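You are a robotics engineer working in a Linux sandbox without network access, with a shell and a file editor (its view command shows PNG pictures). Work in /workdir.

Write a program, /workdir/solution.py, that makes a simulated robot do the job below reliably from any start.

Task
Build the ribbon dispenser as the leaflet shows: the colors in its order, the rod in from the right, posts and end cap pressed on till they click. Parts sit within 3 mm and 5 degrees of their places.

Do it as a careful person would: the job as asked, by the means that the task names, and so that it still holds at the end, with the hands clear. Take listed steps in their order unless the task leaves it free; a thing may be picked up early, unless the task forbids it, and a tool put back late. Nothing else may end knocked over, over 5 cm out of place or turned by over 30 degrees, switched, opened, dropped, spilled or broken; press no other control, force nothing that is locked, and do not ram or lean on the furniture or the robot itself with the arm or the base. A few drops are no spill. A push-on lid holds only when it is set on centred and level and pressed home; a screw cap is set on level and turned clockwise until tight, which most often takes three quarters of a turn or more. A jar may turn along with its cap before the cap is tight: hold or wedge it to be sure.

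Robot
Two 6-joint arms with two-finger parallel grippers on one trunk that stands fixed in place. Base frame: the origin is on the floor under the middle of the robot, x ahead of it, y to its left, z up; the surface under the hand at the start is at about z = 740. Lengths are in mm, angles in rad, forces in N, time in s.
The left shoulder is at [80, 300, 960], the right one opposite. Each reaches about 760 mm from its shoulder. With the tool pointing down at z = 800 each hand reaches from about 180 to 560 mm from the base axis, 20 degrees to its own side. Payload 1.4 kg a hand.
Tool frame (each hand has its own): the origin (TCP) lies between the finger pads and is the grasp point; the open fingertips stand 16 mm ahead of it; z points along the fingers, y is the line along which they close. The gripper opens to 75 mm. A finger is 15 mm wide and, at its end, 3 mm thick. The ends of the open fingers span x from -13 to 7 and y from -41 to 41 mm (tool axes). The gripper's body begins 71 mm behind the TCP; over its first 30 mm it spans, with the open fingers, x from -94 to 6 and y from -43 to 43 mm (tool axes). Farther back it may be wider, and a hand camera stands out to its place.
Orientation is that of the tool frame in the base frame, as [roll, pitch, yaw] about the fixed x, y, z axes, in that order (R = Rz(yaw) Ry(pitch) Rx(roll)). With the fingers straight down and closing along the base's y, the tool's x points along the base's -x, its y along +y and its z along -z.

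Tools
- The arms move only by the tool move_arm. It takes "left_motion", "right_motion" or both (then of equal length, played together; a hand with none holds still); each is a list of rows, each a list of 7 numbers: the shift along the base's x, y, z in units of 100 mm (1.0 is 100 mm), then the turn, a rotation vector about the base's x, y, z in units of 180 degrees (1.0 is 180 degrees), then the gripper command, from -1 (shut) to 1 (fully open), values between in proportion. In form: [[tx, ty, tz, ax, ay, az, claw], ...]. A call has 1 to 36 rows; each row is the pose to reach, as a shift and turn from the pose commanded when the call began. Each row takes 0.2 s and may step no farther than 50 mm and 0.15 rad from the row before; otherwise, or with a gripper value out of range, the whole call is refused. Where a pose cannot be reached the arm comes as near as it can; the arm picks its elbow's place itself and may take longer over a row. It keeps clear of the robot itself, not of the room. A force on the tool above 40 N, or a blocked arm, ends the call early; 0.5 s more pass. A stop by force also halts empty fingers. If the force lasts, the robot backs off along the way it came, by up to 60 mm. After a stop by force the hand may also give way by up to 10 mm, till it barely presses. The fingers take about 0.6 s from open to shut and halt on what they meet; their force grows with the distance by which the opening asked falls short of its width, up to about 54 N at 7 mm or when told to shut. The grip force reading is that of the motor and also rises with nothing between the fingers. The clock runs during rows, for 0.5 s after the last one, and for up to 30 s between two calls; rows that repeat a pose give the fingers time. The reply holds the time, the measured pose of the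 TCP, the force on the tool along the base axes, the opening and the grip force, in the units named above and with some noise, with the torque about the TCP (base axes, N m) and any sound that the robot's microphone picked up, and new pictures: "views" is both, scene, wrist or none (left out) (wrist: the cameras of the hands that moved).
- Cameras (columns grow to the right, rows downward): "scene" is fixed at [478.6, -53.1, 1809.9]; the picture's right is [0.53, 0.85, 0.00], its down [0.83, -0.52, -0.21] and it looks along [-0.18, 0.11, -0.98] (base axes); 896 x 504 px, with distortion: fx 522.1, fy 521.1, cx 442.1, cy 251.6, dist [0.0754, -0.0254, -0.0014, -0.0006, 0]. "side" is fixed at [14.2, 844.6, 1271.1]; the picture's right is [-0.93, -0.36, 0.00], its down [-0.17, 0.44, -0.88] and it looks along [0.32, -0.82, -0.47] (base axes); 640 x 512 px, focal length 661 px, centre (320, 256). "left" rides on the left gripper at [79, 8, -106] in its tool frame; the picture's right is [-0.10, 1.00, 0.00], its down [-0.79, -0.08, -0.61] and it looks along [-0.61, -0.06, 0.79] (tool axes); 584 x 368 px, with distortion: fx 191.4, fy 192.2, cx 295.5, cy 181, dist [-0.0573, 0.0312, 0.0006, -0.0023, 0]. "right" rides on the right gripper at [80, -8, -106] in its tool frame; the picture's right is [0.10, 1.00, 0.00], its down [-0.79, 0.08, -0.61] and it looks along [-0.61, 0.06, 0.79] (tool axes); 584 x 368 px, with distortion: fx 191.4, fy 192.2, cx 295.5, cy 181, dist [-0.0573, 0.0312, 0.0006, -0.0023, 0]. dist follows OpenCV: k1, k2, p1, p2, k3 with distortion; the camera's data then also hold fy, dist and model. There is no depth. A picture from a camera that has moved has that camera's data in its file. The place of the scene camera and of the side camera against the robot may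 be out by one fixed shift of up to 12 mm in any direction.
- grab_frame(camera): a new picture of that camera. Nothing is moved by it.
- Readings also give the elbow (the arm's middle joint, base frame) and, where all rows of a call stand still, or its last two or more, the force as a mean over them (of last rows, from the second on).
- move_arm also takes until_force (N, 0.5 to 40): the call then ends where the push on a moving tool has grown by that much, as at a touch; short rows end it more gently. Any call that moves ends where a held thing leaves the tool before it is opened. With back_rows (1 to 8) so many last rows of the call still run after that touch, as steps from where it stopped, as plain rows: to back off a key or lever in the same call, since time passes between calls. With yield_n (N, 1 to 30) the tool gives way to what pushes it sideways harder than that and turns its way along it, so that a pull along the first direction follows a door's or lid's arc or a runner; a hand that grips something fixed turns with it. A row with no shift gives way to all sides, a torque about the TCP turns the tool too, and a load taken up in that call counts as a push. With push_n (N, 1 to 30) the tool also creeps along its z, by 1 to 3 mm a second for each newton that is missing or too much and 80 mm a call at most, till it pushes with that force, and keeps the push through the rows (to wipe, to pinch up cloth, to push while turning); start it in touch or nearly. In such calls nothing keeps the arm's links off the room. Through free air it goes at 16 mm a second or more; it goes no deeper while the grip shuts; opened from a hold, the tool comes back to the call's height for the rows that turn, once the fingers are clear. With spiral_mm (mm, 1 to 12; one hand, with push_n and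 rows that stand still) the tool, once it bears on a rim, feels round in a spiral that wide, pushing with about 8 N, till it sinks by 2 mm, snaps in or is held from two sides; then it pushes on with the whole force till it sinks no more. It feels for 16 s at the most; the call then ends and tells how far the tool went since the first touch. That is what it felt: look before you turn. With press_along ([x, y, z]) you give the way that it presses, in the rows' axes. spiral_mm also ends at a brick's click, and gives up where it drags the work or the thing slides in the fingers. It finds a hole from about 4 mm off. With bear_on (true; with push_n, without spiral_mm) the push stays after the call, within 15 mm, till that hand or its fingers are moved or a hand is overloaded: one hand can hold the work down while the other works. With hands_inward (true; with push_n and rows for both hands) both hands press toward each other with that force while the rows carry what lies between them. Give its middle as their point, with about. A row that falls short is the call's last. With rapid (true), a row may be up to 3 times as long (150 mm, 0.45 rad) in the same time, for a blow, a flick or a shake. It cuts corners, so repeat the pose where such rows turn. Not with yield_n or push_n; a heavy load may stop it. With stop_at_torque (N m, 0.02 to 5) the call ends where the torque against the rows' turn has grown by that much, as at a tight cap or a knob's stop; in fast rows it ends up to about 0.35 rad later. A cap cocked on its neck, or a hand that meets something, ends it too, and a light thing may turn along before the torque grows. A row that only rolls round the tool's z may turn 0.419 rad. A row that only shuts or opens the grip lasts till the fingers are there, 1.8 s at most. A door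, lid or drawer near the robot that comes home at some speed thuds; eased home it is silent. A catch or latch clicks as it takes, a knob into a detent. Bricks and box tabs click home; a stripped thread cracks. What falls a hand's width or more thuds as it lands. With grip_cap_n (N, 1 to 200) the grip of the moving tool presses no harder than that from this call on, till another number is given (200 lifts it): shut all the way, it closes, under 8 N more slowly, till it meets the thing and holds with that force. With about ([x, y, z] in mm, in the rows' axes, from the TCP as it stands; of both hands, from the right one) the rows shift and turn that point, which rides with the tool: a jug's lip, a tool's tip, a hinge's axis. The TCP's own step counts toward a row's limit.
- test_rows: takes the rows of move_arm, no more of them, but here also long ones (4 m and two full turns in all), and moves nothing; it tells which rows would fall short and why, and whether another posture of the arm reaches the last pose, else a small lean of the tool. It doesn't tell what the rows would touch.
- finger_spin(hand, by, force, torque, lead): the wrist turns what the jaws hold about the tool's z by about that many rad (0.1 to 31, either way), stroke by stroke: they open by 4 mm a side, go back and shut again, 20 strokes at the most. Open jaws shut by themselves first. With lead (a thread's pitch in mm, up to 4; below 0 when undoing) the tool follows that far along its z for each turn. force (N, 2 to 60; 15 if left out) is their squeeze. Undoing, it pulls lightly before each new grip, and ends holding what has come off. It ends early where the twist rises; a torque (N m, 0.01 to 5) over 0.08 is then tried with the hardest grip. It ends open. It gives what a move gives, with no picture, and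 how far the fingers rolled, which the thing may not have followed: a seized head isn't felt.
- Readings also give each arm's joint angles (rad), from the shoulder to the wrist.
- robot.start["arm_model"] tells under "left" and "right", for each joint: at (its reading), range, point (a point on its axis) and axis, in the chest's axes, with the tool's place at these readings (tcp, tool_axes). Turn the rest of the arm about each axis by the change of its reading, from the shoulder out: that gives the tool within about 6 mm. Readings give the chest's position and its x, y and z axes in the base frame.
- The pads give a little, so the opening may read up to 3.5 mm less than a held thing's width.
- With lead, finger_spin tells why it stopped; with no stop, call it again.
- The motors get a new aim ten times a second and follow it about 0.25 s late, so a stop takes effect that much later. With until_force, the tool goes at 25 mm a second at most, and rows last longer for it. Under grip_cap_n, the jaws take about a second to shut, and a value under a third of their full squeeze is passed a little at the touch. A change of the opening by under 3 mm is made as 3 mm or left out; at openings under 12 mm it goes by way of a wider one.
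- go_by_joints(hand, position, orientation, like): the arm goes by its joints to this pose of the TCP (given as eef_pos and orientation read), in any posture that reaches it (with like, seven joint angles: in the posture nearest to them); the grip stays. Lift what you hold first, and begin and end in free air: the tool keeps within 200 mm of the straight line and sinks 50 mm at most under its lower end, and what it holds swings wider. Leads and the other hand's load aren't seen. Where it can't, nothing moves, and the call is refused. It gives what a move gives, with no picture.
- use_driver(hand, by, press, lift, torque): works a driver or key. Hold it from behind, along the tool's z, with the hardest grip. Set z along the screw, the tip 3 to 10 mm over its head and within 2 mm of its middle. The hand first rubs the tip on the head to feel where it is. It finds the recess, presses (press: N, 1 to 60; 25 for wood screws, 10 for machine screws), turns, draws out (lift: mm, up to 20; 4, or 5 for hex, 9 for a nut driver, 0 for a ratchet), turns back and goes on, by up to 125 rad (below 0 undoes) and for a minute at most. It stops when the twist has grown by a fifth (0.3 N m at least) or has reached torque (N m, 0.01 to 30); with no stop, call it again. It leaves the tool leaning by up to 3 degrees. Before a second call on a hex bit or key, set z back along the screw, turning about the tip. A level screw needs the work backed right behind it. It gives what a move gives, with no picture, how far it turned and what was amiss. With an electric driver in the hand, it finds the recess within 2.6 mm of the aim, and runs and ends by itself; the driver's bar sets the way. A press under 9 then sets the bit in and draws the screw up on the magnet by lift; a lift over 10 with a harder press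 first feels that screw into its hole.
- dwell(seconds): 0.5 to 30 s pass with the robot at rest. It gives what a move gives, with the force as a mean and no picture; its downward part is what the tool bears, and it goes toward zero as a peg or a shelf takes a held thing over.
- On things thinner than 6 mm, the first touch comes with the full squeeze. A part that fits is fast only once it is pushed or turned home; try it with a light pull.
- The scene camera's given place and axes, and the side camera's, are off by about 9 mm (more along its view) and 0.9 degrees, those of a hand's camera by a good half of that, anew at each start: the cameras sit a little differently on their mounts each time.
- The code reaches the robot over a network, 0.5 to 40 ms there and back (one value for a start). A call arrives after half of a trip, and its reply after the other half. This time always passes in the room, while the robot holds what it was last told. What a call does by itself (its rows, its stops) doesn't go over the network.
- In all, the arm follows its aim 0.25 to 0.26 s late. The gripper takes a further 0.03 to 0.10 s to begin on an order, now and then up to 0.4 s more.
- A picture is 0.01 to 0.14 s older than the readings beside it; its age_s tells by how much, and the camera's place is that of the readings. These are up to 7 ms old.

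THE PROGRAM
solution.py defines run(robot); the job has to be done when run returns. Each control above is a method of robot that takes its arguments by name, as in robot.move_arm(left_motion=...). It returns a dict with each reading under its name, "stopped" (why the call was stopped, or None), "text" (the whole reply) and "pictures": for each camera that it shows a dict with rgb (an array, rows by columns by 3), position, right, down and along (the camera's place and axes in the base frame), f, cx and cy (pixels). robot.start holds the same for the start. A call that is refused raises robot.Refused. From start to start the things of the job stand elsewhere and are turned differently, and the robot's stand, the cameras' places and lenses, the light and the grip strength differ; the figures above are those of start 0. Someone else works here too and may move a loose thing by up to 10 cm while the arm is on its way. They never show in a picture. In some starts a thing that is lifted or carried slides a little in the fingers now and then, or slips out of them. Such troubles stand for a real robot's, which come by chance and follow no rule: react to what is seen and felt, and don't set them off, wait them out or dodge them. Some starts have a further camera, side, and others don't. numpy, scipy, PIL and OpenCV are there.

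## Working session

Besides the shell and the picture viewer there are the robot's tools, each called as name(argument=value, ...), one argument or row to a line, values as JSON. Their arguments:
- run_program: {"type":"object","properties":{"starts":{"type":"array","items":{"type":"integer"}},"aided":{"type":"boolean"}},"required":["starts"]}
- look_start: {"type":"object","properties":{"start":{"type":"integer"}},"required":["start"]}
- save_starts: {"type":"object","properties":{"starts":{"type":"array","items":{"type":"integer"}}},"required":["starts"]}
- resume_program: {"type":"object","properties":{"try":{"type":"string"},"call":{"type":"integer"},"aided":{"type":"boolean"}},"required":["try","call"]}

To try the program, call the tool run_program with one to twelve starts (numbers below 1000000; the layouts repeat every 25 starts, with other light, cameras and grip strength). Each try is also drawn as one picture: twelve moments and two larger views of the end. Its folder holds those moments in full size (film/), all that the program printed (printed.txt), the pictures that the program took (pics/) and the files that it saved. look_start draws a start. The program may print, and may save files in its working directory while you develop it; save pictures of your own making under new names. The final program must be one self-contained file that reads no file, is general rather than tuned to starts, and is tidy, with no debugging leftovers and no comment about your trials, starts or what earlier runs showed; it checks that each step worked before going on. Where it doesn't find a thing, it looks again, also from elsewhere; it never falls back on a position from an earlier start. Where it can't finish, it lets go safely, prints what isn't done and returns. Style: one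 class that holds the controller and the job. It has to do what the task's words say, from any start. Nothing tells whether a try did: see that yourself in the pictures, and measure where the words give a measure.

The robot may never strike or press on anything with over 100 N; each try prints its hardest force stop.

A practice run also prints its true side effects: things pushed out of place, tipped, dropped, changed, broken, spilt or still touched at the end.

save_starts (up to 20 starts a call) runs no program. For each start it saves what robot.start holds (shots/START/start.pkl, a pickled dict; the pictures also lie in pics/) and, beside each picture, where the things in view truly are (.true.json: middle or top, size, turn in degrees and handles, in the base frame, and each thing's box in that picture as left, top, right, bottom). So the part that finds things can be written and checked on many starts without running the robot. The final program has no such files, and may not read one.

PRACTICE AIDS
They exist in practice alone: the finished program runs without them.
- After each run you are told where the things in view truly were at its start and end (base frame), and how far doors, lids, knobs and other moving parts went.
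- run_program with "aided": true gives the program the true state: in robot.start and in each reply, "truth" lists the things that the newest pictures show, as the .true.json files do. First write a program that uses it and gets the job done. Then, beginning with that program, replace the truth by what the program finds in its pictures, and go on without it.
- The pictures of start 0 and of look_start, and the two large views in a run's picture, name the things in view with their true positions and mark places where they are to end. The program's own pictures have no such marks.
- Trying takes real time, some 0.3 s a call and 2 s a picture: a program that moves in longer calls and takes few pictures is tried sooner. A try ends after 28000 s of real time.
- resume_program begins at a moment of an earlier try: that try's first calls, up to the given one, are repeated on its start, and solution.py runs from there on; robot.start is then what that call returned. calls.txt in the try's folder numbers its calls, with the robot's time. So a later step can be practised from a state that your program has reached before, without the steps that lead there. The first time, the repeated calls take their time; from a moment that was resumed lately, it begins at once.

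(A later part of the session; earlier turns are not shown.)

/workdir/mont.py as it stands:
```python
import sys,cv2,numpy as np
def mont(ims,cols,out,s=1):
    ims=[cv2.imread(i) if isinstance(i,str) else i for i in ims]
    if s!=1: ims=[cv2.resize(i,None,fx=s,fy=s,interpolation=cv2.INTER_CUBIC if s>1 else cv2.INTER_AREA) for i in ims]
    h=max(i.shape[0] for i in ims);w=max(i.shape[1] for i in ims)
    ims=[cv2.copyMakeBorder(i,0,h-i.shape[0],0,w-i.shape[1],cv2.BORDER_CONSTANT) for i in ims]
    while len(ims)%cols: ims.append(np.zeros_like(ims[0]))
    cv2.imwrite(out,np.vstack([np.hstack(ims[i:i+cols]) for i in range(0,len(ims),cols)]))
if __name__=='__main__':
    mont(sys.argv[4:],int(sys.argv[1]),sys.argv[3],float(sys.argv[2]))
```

```bash
cd /workdir && ls -la . src tmp | head -100 && wc -l src/*.py *.py
```

```text
.:
total 108
drwxr-xr-x  8 agent agent 4096 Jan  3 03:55 .
drwxr-xr-x 22 root  root  4096 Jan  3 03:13 ..
-rw-r--r--  1 agent agent 4457 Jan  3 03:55 ba.py
-rw-r--r--  1 agent agent  326 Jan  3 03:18 crop.py
-rw-r--r--  1 agent agent 4270 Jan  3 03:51 dev.py
-rw-r--r--  1 agent agent 2123 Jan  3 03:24 devv.py
-rw-r--r--  1 agent agent 2154 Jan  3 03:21 e1.py
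-rw-r--r--  1 agent agent 2173 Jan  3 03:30 e2.py
-rw-r--r--  1 agent agent 1846 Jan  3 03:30 explib.py
-rw-r--r--  1 agent agent 7358 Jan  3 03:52 geofit.py
-rw-r--r--  1 agent agent  918 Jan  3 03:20 kin.py
-rw-r--r--  1 agent agent  645 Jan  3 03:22 mont.py
drwxr-xr-x  2 agent agent 4096 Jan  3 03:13 pics
drwxr-xr-x  9 agent agent 4096 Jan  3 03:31 runs
drwxr-xr-x 42 agent agent 4096 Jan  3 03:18 shots
-rw-r--r--  1 agent agent 8069 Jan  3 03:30 solution.py
drwxr-xr-x  2 agent agent 4096 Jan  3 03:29 src
drwxr-xr-x  3 agent agent 4096 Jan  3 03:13 start0
-rw-r--r--  1 agent agent 1307 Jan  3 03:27 t1.py
-rw-r--r--  1 agent agent  514 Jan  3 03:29 t2.py
-rw-r--r--  1 agent agent  717 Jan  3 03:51 t3.py
drwxr-xr-x  2 agent agent 4096 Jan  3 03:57 tmp

src:
total 36
drwxr-xr-x 2 agent agent 4096 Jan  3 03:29 .
drwxr-xr-x 8 agent agent 4096 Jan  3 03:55 ..
-rw-r--r-- 1 agent agent 1602 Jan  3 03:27 a_geo.py
-rw-r--r-- 1 agent agent 2448 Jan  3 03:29 b_arm.py
-rw-r--r-- 1 agent agent 7957 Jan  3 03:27 b_shapes.py
-rw-r--r-- 1 agent agent 9725 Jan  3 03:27 c_view.py

tmp:
total 11056
drwxr-xr-x 2 agent agent    4096 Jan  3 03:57 .
drwxr-xr-x 8 agent agent    4096 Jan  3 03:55 ..
-rw-r--r-- 1 agent agent  175921 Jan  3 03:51 a.png
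-rw-r--r-- 1 agent agent 2470719 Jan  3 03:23 b.png
-rw-r--r-- 1 agent agent    3053 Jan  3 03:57 geo.pkl
-rw-r--r-- 1 agent agent   18682 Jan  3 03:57 init_004_start0.pkl
-rw-r--r-- 1 agent agent   18682 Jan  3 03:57 init_004_start10.pkl
-rw-r--r-- 1 agent agent   18682 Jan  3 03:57 init_004_start12.pkl
-rw-r--r-- 1 agent agent   18682 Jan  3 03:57 init_004_start2.pkl
-rw-r--r-- 1 agent agent   18682 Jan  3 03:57 init_004_start3.pkl
-rw-r--r-- 1 agent agent   18682 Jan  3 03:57 init_004_start8.pkl
-rw-r--r-- 1 agent agent 3907797 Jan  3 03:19 m0.png
-rw-r--r-- 1 agent agent 3932783 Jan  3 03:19 m1.png
-rw-r--r-- 1 agent agent  114287 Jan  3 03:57 poses_004_start0.pkl
-rw-r--r-- 1 agent agent  112592 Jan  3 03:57 poses_004_start10.pkl
-rw-r--r-- 1 agent agent  114287 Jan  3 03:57 poses_004_start12.pkl
-rw-r--r-- 1 agent agent  114287 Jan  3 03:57 poses_004_start2.pkl
-rw-r--r-- 1 agent agent  114287 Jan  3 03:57 poses_004_start3.pkl
-rw-r--r-- 1 agent agent  114287 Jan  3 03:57 poses_004_start8.pkl
   79 src/a_geo.py
   46 src/b_arm.py
  171 src/b_shapes.py
  182 src/c_view.py
   61 ba.py
    9 crop.py
   70 dev.py
   39 devv.py
   33 e1.py
   37 e2.py
   37 explib.py
   95 geofit.py
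   22 kin.py
   10 mont.py
  199 solution.py
   21 t1.py
   11 t2.py
   10 t3.py
 1132 total
```

```bash
cd /workdir && cat src/a_geo.py src/b_arm.py src/b_shapes.py
```

```text
import itertools

import cv2
import numpy as np
from scipy.spatial import ConvexHull
from scipy.spatial.transform import Rotation

DEG = np.pi / 180
EX, EY, EZ = np.eye(3)
TABLE = 740.0


# ---------------------------------------------------------------- rigid motions

def unit(v):
    v = np.asarray(v, float)
    return v / np.maximum(np.linalg.norm(v, axis=-1, keepdims=True), 1e-12)


def rot(v):
    """The rotation matrix of a rotation vector."""
    return cv2.Rodrigues(np.asarray(v, float))[0]


def rotvec(R):
    return Rotation.from_matrix(R).as_rotvec()


def frame(p=(0, 0, 0), R=None):
    M = np.eye(4)
    M[:3, 3] = p
    if R is not None:
        M[:3, :3] = R
    return M


def flat(p, yaw):
    return frame(p, rot(EZ * yaw))


def inv(M):
    return frame(-M[:3, :3].T @ M[:3, 3], M[:3, :3].T)


def apply(M, P):
    return np.asarray(P, float) @ M[:3, :3].T + M[:3, 3]


def nudge(d):
    """The motion of six numbers: a shift and a rotation vector."""
    return frame(d[:3], rot(d[3:]))


def gap(A, B):
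    """The six numbers that lead from frame A to frame B, in A's axes."""
    D = inv(A) @ B
    return np.r_[D[:3, 3], rotvec(D[:3, :3])]


def shifted(M, d):
    return frame(M[:3, 3] + d, M[:3, :3])


def yaw_of(M):
    return np.arctan2(M[1, 0], M[0, 0])


def wrap(a):
    return (a + np.pi) % (2 * np.pi) - np.pi


def squared(R):
    u, _, v = np.linalg.svd(R)
    return u @ v


def sigma(shift, turn):
    """Standard deviations of a pose from millimetres and degrees."""
    return np.r_[np.broadcast_to(shift, 3), np.broadcast_to(turn, 3) * DEG].astype(float)


# ---------------------------------------------------------------- the arms

UPPER_ARM, FOREARM, WRIST = 264.0, (245.0, 60.0), 74.0
TOOL_FROM_WRIST = np.array([44.0, 0.0, 166.3])
TOOL_AHEAD = np.array([[0, 0, 1.0], [0, 1, 0], [-1, 0, 0]])
TOOL_DOWN = np.diag([-1.0, 1, -1])
JOINT_LOW = np.array([-2.58, -1.535, 0.035, -1.535, -1.535, -2.059])
JOINT_HIGH = np.array([2.58, 2.059, 3.054, 1.535, 1.535, 2.059])


def chain(side, q):
    """The tool's frame, and each joint's point and axis. q is as `joints` gives it; side is 1 (left) or -1."""
    R, p = rot(EZ * q[0]), np.array([60.0, 300.0 * side, 960.0])
    points, axes = [p], [EZ]
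    links = ((20, 0, 0), (0, 0, UPPER_ARM), (FOREARM[0], 0, FOREARM[1]), (WRIST, 0, 0), (0, 0, 0))
    for link, axis, angle in zip(links, (EY, EY, EY, EZ, EX), (q[1], q[2] - np.pi / 2, q[3], q[4], q[5])):
        p = p + R @ link
        points.append(p)
        axes.append(R @ axis)
        R = R @ rot(axis * angle)
    R = R @ TOOL_AHEAD
    return frame(p + R @ TOOL_FROM_WRIST, R), np.array(points), np.array(axes)


def joints(side, M):
    """Joint angles for a tool frame (elbow up), and the room left to the nearest limit; below 0 it is out of reach."""
    w = M[:3, 3] - M[:3, :3] @ TOOL_FROM_WRIST - (60.0, 300.0 * side, 960.0)
    swing = np.arctan2(w[1], w[0])
    R = rot(-EZ * swing) @ M[:3, :3] @ TOOL_AHEAD.T
    pitch, bend, roll = np.arctan2(-R[2, 0], R[0, 0]), np.arcsin(np.clip(R[1, 0], -1, 1)), np.arctan2(-R[1, 2], R[1, 1])
    out, up = np.hypot(w[0], w[1]) - 20 - WRIST * np.cos(pitch), w[2] + WRIST * np.sin(pitch)
    span, fore = np.hypot(out, up), np.hypot(*FOREARM)
    fold = np.arccos(np.clip((span ** 2 - UPPER_ARM ** 2 - fore ** 2) / (2 * UPPER_ARM * fore), -1, 1))
    shoulder = np.arctan2(out, up) - np.arctan2(fore * np.sin(fold), UPPER_ARM + fore * np.cos(fold))
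    elbow = fold + np.arctan2(FOREARM[1], FOREARM[0])
    q = np.array([swing, shoulder, elbow, pitch - shoulder - elbow + np.pi / 2, bend, roll])
    stretch = fold - 0.3 if fold > 0 else -0.3 - (span - UPPER_ARM - fore) / 100
    return q, min((q - JOINT_LOW).min(), (JOINT_HIGH - q).min(), stretch)


def hand_axes(yaw, lean=0.0, toward=None):
    """Fingers down with the camera looking toward `yaw`, then leaning by `lean` toward the bearing `toward`."""
    toward = yaw if toward is None else toward
    return rot(lean * np.array([np.sin(toward), -np.cos(toward), 0])) @ rot(EZ * yaw) @ TOOL_DOWN


# ---------------------------------------------------------------- the look of things

# Per material: log brightness, log red/green and log blue/green against the table, and their spreads.
MATERIALS = {
    "table": (0.00, 0.00, 0.00, 0.15, 0.015),
    "felt": (-0.48, -0.25, -0.07, 0.15, 0.025),
    "wood": (-0.25, 0.24, -0.28, 0.15, 0.035),
    "holder": (-0.40, 0.25, -0.30, 0.25, 0.06),
    "slot": (-1.35, 0.25, -0.28, 0.25, 0.08),
    "white": (0.05, -0.01, 0.02, 0.15, 0.025),
    "card": (0.00, 0.01, -0.03, 0.15, 0.03),
    "pink": (-0.50, 0.50, 0.25, 0.20, 0.07),
    "green": (-0.55, -0.70, -0.38, 0.20, 0.12),
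    "yellow": (-0.25, 0.24, -1.00, 0.20, 0.14),
    "purple": (-1.00, 0.40, 0.70, 0.20, 0.10),
    "walnut": (-1.10, 0.33, -0.12, 0.22, 0.06),
    "brass": (-0.50, 0.22, -1.10, 0.45, 0.20),
    "steel": (-0.10, -0.03, 0.02, 0.45, 0.05),
    "bore": (-1.80, 0.15, -0.20, 0.50, 0.30),
    "hand": (-1.45, -0.05, 0.10, 0.25, 0.06),
    "unknown": (0.00, 0.00, 0.00, 99.0, 99.0),
}
MATERIAL = {name: i for i, name in enumerate(MATERIALS)}
TINT = np.array([m[:3] for m in MATERIALS.values()])
TINT_SPREAD = np.array([(m[3], m[4], m[4]) for m in MATERIALS.values()])
TO_TINT = np.array([[0, 1, 0], [1, -1, 0], [0, -1, 1]], float)


class Solid:
    """A convex piece of a thing; `trust` weighs its edges in a fit."""

    def __init__(self, points, material, trust=1.0):
        points = np.asarray(points, float)
        hull = ConvexHull(points)
        _, first, face = np.unique(np.round(hull.equations, 4) + 0.0, axis=0, return_index=True, return_inverse=True)
        face = face.ravel()
        self.normals, self.offsets = hull.equations[first, :3], -hull.equations[first, 3]
        edges = [(s[(k + 1) % 3], s[(k + 2) % 3], face[i], face[j])
                 for i, s in enumerate(hull.simplices) for k, j in enumerate(hull.neighbors[i])
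                 if i < j and face[i] != face[j]]
        a, b, self.face_a, self.face_b = np.array(edges).T
        self.ends = np.stack([points[a], points[b]], 1)
        self.sharp = np.sum(self.normals[self.face_a] * self.normals[self.face_b], 1) < 0.8
        self.points = points[hull.vertices]
        self.middle = (points.min(0) + points.max(0)) / 2
        self.radius = np.linalg.norm(points - self.middle, axis=1).max()
        self.material, self.trust = MATERIAL[material], trust


def box(x, y, z, material, trust=1.0):
    return Solid(list(itertools.product(x, y, z)), material, trust)


def about(middle, size):
    return middle - size / 2, middle + size / 2


def lathe(profile, material, at=(0, 0, 0), axis=2, trust=1.0, sides=24):
    """A turned piece from (place along the axis, radius) pairs."""
    a = (np.arange(sides) + 0.5) * 2 * np.pi / sides
    grow = 2 / (1 + np.cos(np.pi / sides))
    rings = np.concatenate([np.c_[grow * r * np.cos(a), grow * r * np.sin(a), np.full(sides, z)] for z, r in profile])
    return Solid(np.roll(rings, axis + 1, 1) + at, material, trust)


def prism(x, outline, material, trust=1.0):
    return Solid([(u, y, z) for u in x for y, z in outline], material, trust)


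# The base: x runs to the dispenser's right, y to its back, z up from the table.
BASE_HALF, BASE_TOP = (108.0, 68.0), 28.0
SLOT_X, SLOT_Y, SLOT_FLOOR = 42.5 * np.arange(-2, 3), 20.0, 16.0
BAY_X = (SLOT_X[1:] + SLOT_X[:-1]) / 2
PEG_X, PEG_Y, PEG_TOP = (-85.0, 85.0), -48.0, 36.0
AXLE_Z = 58.0
# Parts have their middle as origin. The axis of a divider, spool, rod or cap is its x, that of a post its z.
DIVIDER_HALF, DIVIDER_HOLE = (3.0, 35.0, 31.0), 11.0
SPOOL_R, SPOOL_HALF = 28.0, 15.0
ROD_HALF, ROD_R, HEAD_R, HEAD_FROM = 105.0, 4.0, 11.0, 91.0
CAP_HALF, CAP_R = 11.0, 11.0
POST_HALF, POST_R, POST_SHOULDER = 15.0, 8.0, 5.0
BAR_HALF = (98.0, 9.0, 4.5)
BOARD_HALF, BOARD_TOP = (130.0, 110.0), 8.0
RACK_X, RACK_Y = 46.0 * np.arange(-2, 3), -55.0
NEST_X, NEST_Y, NEST_Z = 64.0 * np.arange(-1.5, 2), 62.0, 36.0
ROD_REST, BAR_REST, CAP_REST = (0.0, 71.0, 24.0), (0.0, 5.0, 20.5), (75.0, -70.0, 19.0)
STUD_X, STUD_Y = (-80.0, -10.0), -70.0


def base_shape():
    solids = [box(about(0, 2 * BASE_HALF[0]), about(0, 2 * BASE_HALF[1]), (0, BASE_TOP), "wood")]
    solids += [box(about(x, 7.0), about(SLOT_Y, 71.0), (BASE_TOP - 1, BASE_TOP + 0.05), "slot") for x in SLOT_X]
    solids += [prism(about(x, 33.0), [(SLOT_Y + s * y, z) for y, z in ((8, 28), (20, 28), (20, 34), (18, 36))], "wood", 0.0)
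               for x in BAY_X for s in (-1, 1)]
    solids += [lathe([(BASE_TOP, 3.0), (PEG_TOP - 1, 3.0), (PEG_TOP, 2.2)], "brass", (x, PEG_Y, 0)) for x in PEG_X]
    return solids


def divider_shape():
    t, w, h = DIVIDER_HALF
    corner = [(s * (w - 10 + 10 * np.cos(a)), h - 10 + 10 * np.sin(a)) for s in (-1, 1) for a in np.linspace(0, np.pi / 2, 5)]
    return [prism((-t, t), corner + [(-w, -h), (w, -h)], "white"),
            lathe([(-t - 0.05, 5.0), (t + 0.05, 5.0)], "unknown", (0, 0, DIVIDER_HOLE), 0, 0.0, 12)]


def spool_shape(colour):
    w = SPOOL_HALF
    return [lathe([(-w + 2, SPOOL_R - 1), (w - 2, SPOOL_R - 1)], colour, axis=0, sides=36),
            lathe([(-w, SPOOL_R), (-w + 2, SPOOL_R)], "card", axis=0, sides=36),
            lathe([(w - 2, SPOOL_R), (w, SPOOL_R)], "card", axis=0, sides=36),
            lathe([(-w - 0.05, 7.0), (w + 0.05, 7.0)], "bore", axis=0)]


def rod_shape():
    return [lathe([(-ROD_HALF, 1.5), (-ROD_HALF + 8, ROD_R), (HEAD_FROM, ROD_R)], "steel", axis=0),
            lathe([(HEAD_FROM, HEAD_R), (ROD_HALF, HEAD_R)], "steel", axis=0)]


def cap_shape():
    return [lathe([(-CAP_HALF, 8.0), (-CAP_HALF + 3, CAP_R), (CAP_HALF, CAP_R)], "walnut", axis=0),
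            lathe([(0, 4.0), (CAP_HALF + 0.05, 4.0)], "bore", axis=0, trust=0.3)]


def post_shape():
    return [lathe([(-POST_HALF, POST_R), (POST_SHOULDER, POST_R)], "brass"),
            lathe([(POST_SHOULDER, 2.8), (POST_HALF - 3, 2.8), (POST_HALF, 1.2)], "brass", sides=12),
            lathe([(-POST_HALF - 0.05, 3.5), (0, 3.5)], "bore", trust=0.3, sides=12)]


def bar_shape():
    x, y, z = BAR_HALF
    return [box((-x, x), (-y, y), (-z, z), "walnut")] + [
        lathe([(-z - 0.05, 3.6), (z + 0.05, 3.6)], "bore", (u, 0, 0), trust=0.5, sides=12) for u in PEG_X]


def plate():
    return box(about(0, 2 * BOARD_HALF[0]), about(0, 2 * BOARD_HALF[1]), (0, BOARD_TOP), "felt")


def spool_board_shape():
    solids = [plate()]
    solids += [box(about(x + s * 6.0, 5.0), about(RACK_Y, 70.0), (BOARD_TOP, 20), "holder", 0.5) for x in RACK_X for s in (-1, 1)]
    solids += [box(about(x, 30.0), about(NEST_Y + s * 19.0, 8.0), (BOARD_TOP, 13), "holder", 0.0) for x in NEST_X for s in (-1, 1)]
    return solids


def rod_board_shape():
    solids = [plate()]
    solids += [box(about(x, 10.0), about(BAR_REST[1], 36.0), (BOARD_TOP, 16), "holder", 0.5) for x in (-60, 60)]
    for x in (-70, 50):
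        solids.append(box(about(x, 10.0), about(ROD_REST[1], 36.0), (BOARD_TOP, 20), "holder", 0.5))
        solids += [box(about(x, 10.0), about(ROD_REST[1] + s * 8.0, 7.0), (20, 25), "holder", 0.5) for s in (-1, 1)]
    solids += [box(about(CAP_REST[0], 30.0), about(CAP_REST[1] + s * 12.0, 6.0), (BOARD_TOP, 12), "holder", 0.5) for s in (-1, 1)]
    solids += [lathe([(BOARD_TOP, 2.3), (16, 2.3)], "holder", (x, STUD_Y, 0), trust=0.5, sides=12) for x in STUD_X]
    return solids


def finger_shape(side):
    """A finger in the tool's axes, its pad at y = 0 and its back toward `side`."""
    def piece(*levels):
        return Solid([(x, side * y, z) for z, xs, ys in levels for x in xs for y in ys], "hand")
    return [piece((16, (-3, 4), (0, 2)), (8, (-10, 6), (0, 3.5)), (-20, (-28, 7), (1, 12))),
            piece((-20, (-28, 7), (1, 12)), (-50, (-60, 7), (2, 24))),
            piece((-50, (-60, 7), (2, 24)), (-62, (-92, 7), (3, 28)), (-70, (-92, 7), (3, 28)))]


def palm_shape():
    return [box((-94, 6), (-48, 48), (-101, -60), "hand", 0.0),
            lathe([(-200, 32.0), (-101, 32.0)], "hand", (-44, 0, 0), trust=0.0, sides=12)]
```

```bash
cd /workdir && cat src/c_view.py dev.py
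```

```text
# ---------------------------------------------------------------- pictures

class Picture:
    """One picture with its lens. `pose` is the camera's frame as the robot gave it."""

    def __init__(self, data):
        self.rgb = np.asarray(data["rgb"], np.float32)
        self.focal = np.array([data["f"], data.get("fy", data["f"])], float)
        self.centre = np.array([data["cx"], data["cy"]], float)
        self.lens = np.array(data.get("dist", np.zeros(5)), float)
        self.size = np.array(self.rgb.shape[1::-1])
        self.pose = frame(data["position"], squared(np.array([data["right"], data["down"], data["along"]]).T))
        corners = self.rays(np.array([(0, 0), (1, 0), (0, 1), (1, 1)]) * self.size)
        self.field = (corners[:, :2] / corners[:, 2:]).max(0), (corners[:, :2] / corners[:, 2:]).min(0)

    def bend(self, xy):
        k1, k2, p1, p2, k3 = self.lens
        x, y = xy[..., 0], xy[..., 1]
        r = x * x + y * y
        g = 1 + r * (k1 + r * (k2 + r * k3))
        return np.stack([x * g + 2 * p1 * x * y + p2 * (r + 2 * x * x), y * g + p1 * (r + 2 * y * y) + 2 * p2 * x * y], -1)

    def pixels(self, Q):
        """Pixels of points in the camera's frame; those out of its field are held near its rim."""
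        xy = Q[..., :2] / np.maximum(Q[..., 2:], 1e-3)
        return self.bend(np.clip(xy, 1.25 * self.field[1], 1.25 * self.field[0])) * self.focal + self.centre

    def rays(self, uv):
        """Unit rays through pixels, in the camera's frame."""
        aim = (np.asarray(uv, float) - self.centre) / self.focal
        xy = aim.copy()
        for _ in range(12):
            xy += 0.7 * (aim - self.bend(xy))
        return unit(np.concatenate([xy, np.ones_like(xy[..., :1])], -1))

    def inside(self, uv, margin=2):
        return np.all((uv >= margin) & (uv <= self.size - 1 - margin), -1)

    def read(self, uv, image=None):
        """Colours at an array (n, m, 2) of pixels."""
        return cv2.remap(self.rgb if image is None else image, uv.astype(np.float32), None, cv2.INTER_LINEAR,
                         borderMode=cv2.BORDER_REPLICATE)


class Body:
    """A thing, a hand or a camera. `local` is its frame in that of its parent."""

    def __init__(self, name, solids=(), local=None, parent=None):
        self.name, self.solids, self.parent = name, list(solids), parent
        self.local = np.eye(4) if local is None else local
        self.state = None

    @property
    def pose(self):
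        return self.local if self.parent is None else self.parent.pose @ self.local

    @property
    def place(self):
        return self.pose[:3, 3]

    def line(self):
        """The body and those that it rides on."""
        return [self] + ([] if self.parent is None else self.parent.line())


def cast(bodies, eye, rays):
    """What rays from one point meet first: distance, index of the body, material and the face's upward part."""
    with np.errstate(divide="ignore"):
        depth = np.where(rays[:, 2] < 0, (TABLE - eye[2]) / rays[:, 2], np.inf)
    owner = np.full(len(rays), -1)
    material = np.where(np.isfinite(depth), MATERIAL["table"], MATERIAL["unknown"])
    upward = np.ones(len(rays))
    for index, body in enumerate(bodies):
        M = body.pose
        start, local = M[:3, :3].T @ (eye - M[:3, 3]), rays @ M[:3, :3]
        for solid in body.solids:
            to = solid.middle - start
            spare = to @ to - solid.radius ** 2
            near = np.flatnonzero(local @ to > np.sqrt(spare)) if spare > 0 else np.arange(len(rays))
            room = solid.offsets - solid.normals @ start
            front = np.flatnonzero(room < 0)
            if not len(near) or not len(front):
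                continue
            slope = local[near] @ solid.normals.T
            enter = room[front] / np.minimum(slope[:, front], -1e-9)
            face, t = enter.argmax(1), enter.max(1)
            hit = (t < depth[near]) & np.all(slope * t[:, None] <= room + 1e-4, 1)
            where = near[hit]
            depth[where], owner[where], material[where] = t[hit], index, solid.material
            upward[where] = solid.normals[front[face[hit]]] @ M[2, :3]
    return depth, owner, material, upward


def expected_tint(material, upward):
    """Mean and spread of the colour of faces; those that look sideways get less light."""
    tint, spread = TINT[material].copy(), TINT_SPREAD[material].copy()
    aside = np.clip(1 - upward, 0, 1.2)
    tint[:, 0] -= 0.33 * aside ** 2
    spread[:, 0] = np.hypot(spread[:, 0], 0.2 * aside)
    return tint, spread


class Edges:
    """Points on the edges of bodies as a camera should see them, with the change of colour across each."""

    def __init__(self, picture, eye, bodies, scene, spacing=3.0):
        self.picture = picture
        to_eye = inv(eye)
        found = [self.outline(k, j, solid, to_eye @ body.pose, spacing)
                 for k, body in enumerate(bodies) for j, solid in enumerate(body.solids) if solid.trust > 0]
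        self.body, self.piece, self.point, self.trust, self.pixel, self.normal, seen = (
            np.concatenate(part) for part in zip(*found))
        far = np.linalg.norm(seen, axis=1)
        sides = [picture.rays(self.pixel + s * 1.3 * self.normal) for s in (-1, 1)]
        rays = np.concatenate([unit(seen)] + sides) @ eye[:3, :3].T
        depth, owner, material, upward = (a.reshape(3, -1) for a in cast(scene, eye[:3, 3], rays))
        (tint_a, spread_a), (tint_b, spread_b) = (expected_tint(material[s], upward[s]) for s in (1, 2))
        step, variance = tint_b - tint_a, spread_a ** 2 + spread_b ** 2 + 0.015 ** 2
        self.contrast = np.sqrt(np.sum(step ** 2 / variance, 1))
        self.filter = (step / variance) @ TO_TINT / np.maximum(self.contrast, 1e-3)[:, None] ** 2
        self.material, self.upward = material[1:].T, upward[1:].T
        own = np.array([scene.index(b) for b in bodies])[self.body]
        clear = np.all((owner[1:] == own) | (depth[1:] > far - 3 - 0.03 * far), 0)
        known = np.all(material[1:] != MATERIAL["unknown"], 0)
        self.keep((depth[0] > far - 0.6) & clear & known & np.any(owner[1:] == own, 0) & (self.contrast > 1.3))

    def outline(self, k, j, solid, M, spacing):
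        """Evenly spaced points on the outline and the creases of one solid, whose frame in the camera is M."""
        front = solid.normals @ inv(M)[:3, 3] > solid.offsets
        a, b = front[solid.face_a], front[solid.face_b]
        ends = solid.ends[(a != b) | (a & b & solid.sharp)]
        cuts = np.ceil(np.linalg.norm(ends[:, 1] - ends[:, 0], axis=1) / 8).astype(int)
        edge = np.repeat(np.arange(len(ends)), cuts)
        step = (ends[edge, 1] - ends[edge, 0]) / cuts[edge, None]
        begin = ends[edge, 0] + step * (np.arange(len(edge)) - (np.cumsum(cuts) - cuts)[edge])[:, None]
        near, far = (self.picture.pixels(apply(M, P)) for P in (begin, begin + step))
        length = np.linalg.norm(far - near, axis=1) * (self.picture.inside(near) | self.picture.inside(far))
        total = np.cumsum(length)
        marks = np.arange(spacing / 2, total[-1] if len(total) else 0, spacing)
        at = np.searchsorted(total, marks)
        point = begin[at] + step[at] * (1 - (total[at] - marks) / length[at])[:, None]
        seen = apply(M, point)
        pixel = self.picture.pixels(seen)
        along = unit(self.picture.pixels(apply(M, point + 0.02 * step[at])) - pixel)
        good = self.picture.inside(pixel, 4) & (seen[:, 2] > 15)
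        n = good.sum()
        return (np.full(n, k), np.full(n, j), point[good], np.full(n, solid.trust), pixel[good],
                along[good] @ np.array([[0, 1.0], [-1, 0]]), seen[good])

    def keep(self, which):
        for name, value in list(vars(self).items()):
            if isinstance(value, np.ndarray):
                setattr(self, name, value[which])

    def search(self, reach, count=4):
        """The best steps of the right colour within `reach` pixels of each point: their offsets and strengths."""
        self.offset, self.strength = np.zeros((2, len(self.pixel), count))
        if not len(self.pixel):
            return
        s = np.arange(-np.ceil(reach) - 2, np.ceil(reach) + 2.1, 0.5)
        line = self.pixel[:, None] + s[None, :, None] * self.normal[:, None]
        along = self.normal[:, None, ::-1] * (1, -1)
        colour = sum(self.picture.read(line + t * along) for t in (-1, 0, 1)) / 3 + 6
        logs = np.einsum("nsc,nc->ns", np.log(colour), self.filter)
        wide = logs[:, 6:] - logs[:, :-6]
        mean = (colour[:, 6:] + colour[:, :-6]) / 2
        before, here, after = (np.einsum("nsc,nc->ns", (colour[:, 4 + i:len(s) - 2 + i] - colour[:, 2 + i:len(s) - 4 + i]) / mean,
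                                         self.filter) for i in (-1, 0, 1))
        peak = (here > before) & (here >= after) & (here > 0) & self.picture.inside(line[:, 3:-3], 1)
        strength = np.where(peak, np.clip(np.minimum(wide, 2.5 * here), 0, 1), 0)
        fine = 0.25 * (before - after) / np.minimum(before - 2 * here + after, -1e-9)
        order = np.argsort(-strength * np.exp(-0.5 * (s[3:-3] / (2 * reach)) ** 2), 1)[:, :count]
        self.offset = np.take_along_axis(s[3:-3] + np.clip(fine, -0.25, 0.25), order, 1)
        self.strength = np.take_along_axis(strength, order, 1)

    def match(self, moved, width):
        """For points moved along their normals: the offset of the step that suits each best, and how well (0 to 1)."""
        suit = np.clip((self.strength - 0.1) / 0.45, 0, 1) * np.exp(-0.5 * ((self.offset - moved[:, None]) / width) ** 2)
        best = suit.argmax(1)[:, None]
        return np.take_along_axis(self.offset, best, 1)[:, 0], np.take_along_axis(suit, best, 1)[:, 0]
import glob,pickle,json,sys,time
for f in sorted(glob.glob('/workdir/src/[a-c]_*.py')): exec(compile(open(f).read(),f,'exec'))
from mont import mont
np.set_printoptions(precision=2,suppress=True,linewidth=170)
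def load(run): return pickle.load(open(glob.glob(f'/workdir/runs/{run}*/log.pkl')[0],'rb'))
def rpose(r,h): return frame(r[h+'_eef_pos'],Rotation.from_euler('xyz',r[h+'_orientation']).as_matrix())
def d6(d): return np.r_[d[:3],d[3:]/DEG]
def jac(pic,eye,E,bodies,variables,cam):
    """normal displacement per unit of each variable's 6 numbers"""
    X=np.zeros((len(E.point),3))
    for k,b in enumerate(bodies): X[E.body==k]=apply(b.pose,E.point[E.body==k])
    Q=apply(inv(eye),X)
    G=np.stack([np.sum((pic.pixels(Q+0.01*eye[i,:3])-pic.pixels(Q))*E.normal,1)/0.01 for i in range(3)],1)
    J=[]
    for v in variables:
        s=np.array([v in b.line() for b in bodies],float)[E.body]-(v in cam.line())
        M=v.pose
        J.append(s[:,None]*np.c_[G@M[:3,:3],np.cross(X-M[:3,3],G)@M[:3,:3]])
    return np.hstack(J),G,X
def fit(views,priors,reaches=(20,10,5,3,3),extra=None):
    """views: list of (pic,cam,bodies,scene[,setup]); priors: {body:sigma6}"""
    V=list(priors);sig=np.concatenate([np.maximum(priors[v],1e-6) for v in V]);tot=np.zeros(len(sig))
    for reach in reaches:
        Es=[];Js=[]
        for pic,cam,bodies,scene in views:
            E=Edges(pic,cam.pose,bodies,scene);E.search(reach);Es.append(E);J,E.G,E.X=jac(pic,cam.pose,E,bodies,V,cam);Js.append(J)
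        d=np.zeros(len(sig))
        for w in np.geomspace(reach/1.5,max(reach/5,0.7),5):
            A=np.diag(1/sig**2);b=-tot/sig**2
            for E,J in zip(Es,Js):
                o,s=E.match(J@d,w);W=s*E.trust*np.minimum(E.contrast/4,1)/w**2
                A=A+J.T@(J*W[:,None]);b=b+J.T@(W*o);E.res=o-J@d;E.suit=s
            d=np.linalg.solve(A,b)
        tot+=d
        for i,v in enumerate(V): v.local=v.local@nudge(d[6*i:6*i+6])
    return Es
def overlay(pic,E,k=2.5,crop=None):
    im=cv2.resize(pic.rgb[...,::-1].astype(np.uint8),None,fx=k,fy=k,interpolation=cv2.INTER_CUBIC)
    o,s=E.match(np.zeros(len(E.pixel)),1.0)
    for p,n,oo,ss in zip(E.pixel,E.normal,o,s):
        q=(p+.5)*k-.5
        cv2.circle(im,tuple(np.round(q*16).astype(int)),16,(0,255,0) if ss>.5 else (0,200,255) if ss>.15 else (0,0,255),-1,cv2.LINE_AA,4)
    if crop: im=im[int(crop[1]*k):int(crop[3]*k),int(crop[0]*k):int(crop[2]*k)]
    return im
AX=lambda yaw,tilt: rot(EZ*yaw*DEG)
def world(truth):
    tb={t['name']:t for t in truth};W={}
    def fl(t): return flat([*t['centre'][:2],TABLE],t['yaw']*DEG)
    W['base']=Body('base',base_shape(),fl(tb['dispenser base']))
    bar=tb['dark guide bar'];rb=Body('rb',rod_board_shape(),fl(bar)@frame([0,-5,0]));W['rb']=rb
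    ds=[t for t in truth if 'divider' in t['name']];c=np.mean([t['centre'] for t in ds],0)
    sb=Body('sb',spool_board_shape(),flat([c[0],c[1],TABLE],ds[0]['yaw']*DEG)@frame([0,-RACK_Y,0]));W['sb']=sb
    for i,x in enumerate(RACK_X): W[f'd{i}']=Body(f'd{i}',divider_shape(),frame([x,RACK_Y,39]),sb)
    for x,c in zip(NEST_X,('yellow','purple','pink','green')): W[c]=Body(c,spool_shape(c),frame([x,NEST_Y,NEST_Z]),sb)
    W['rod']=Body('rod',rod_shape(),frame(ROD_REST),rb);W['bar']=Body('bar',bar_shape(),frame(BAR_REST),rb);W['cap']=Body('cap',cap_shape(),frame(CAP_REST),rb)
    return W
def plot(series,w=300,h=220,title=''):
    """series: list of (x,y[,style]) -> image"""
    im=np.full((h,w,3),255,np.uint8);X=np.concatenate([s[0] for s in series]);Y=np.concatenate([s[1] for s in series])
    x0,x1,y0,y1=X.min(),X.max()+1e-9,Y.min(),Y.max()+1e-9
    f=lambda x,y:(int(35+(x-x0)/(x1-x0)*(w-45)),int(h-20-(y-y0)/(y1-y0)*(h-40)))
    if y0<0<y1: cv2.line(im,f(x0,0),f(x1,0),(200,200,200))
    if x0<0<x1: cv2.line(im,f(0,y0),f(0,y1),(200,200,200))
    for s,c in zip(series,itertools.cycle([(200,0,0),(0,0,220),(0,150,0),(150,0,150),(0,150,200),(0,0,0)])):
        P=[f(x,y) for x,y in zip(s[0],s[1])]
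        for p in P: cv2.circle(im,p,2,c,-1)
        if len(s)<3: cv2.polylines(im,[np.array(P)],False,c)
    for t,p in((f'{y1:.3g}',(0,22)),(f'{y0:.3g}',(0,h-22)),(f'{x0:.3g}',(30,h-4)),(f'{x1:.3g}',(w-40,h-4)),(title,(60,12))): cv2.putText(im,t,p,0,.38,(0,0,0))
    return im
S={'left':1,'right':-1}
```

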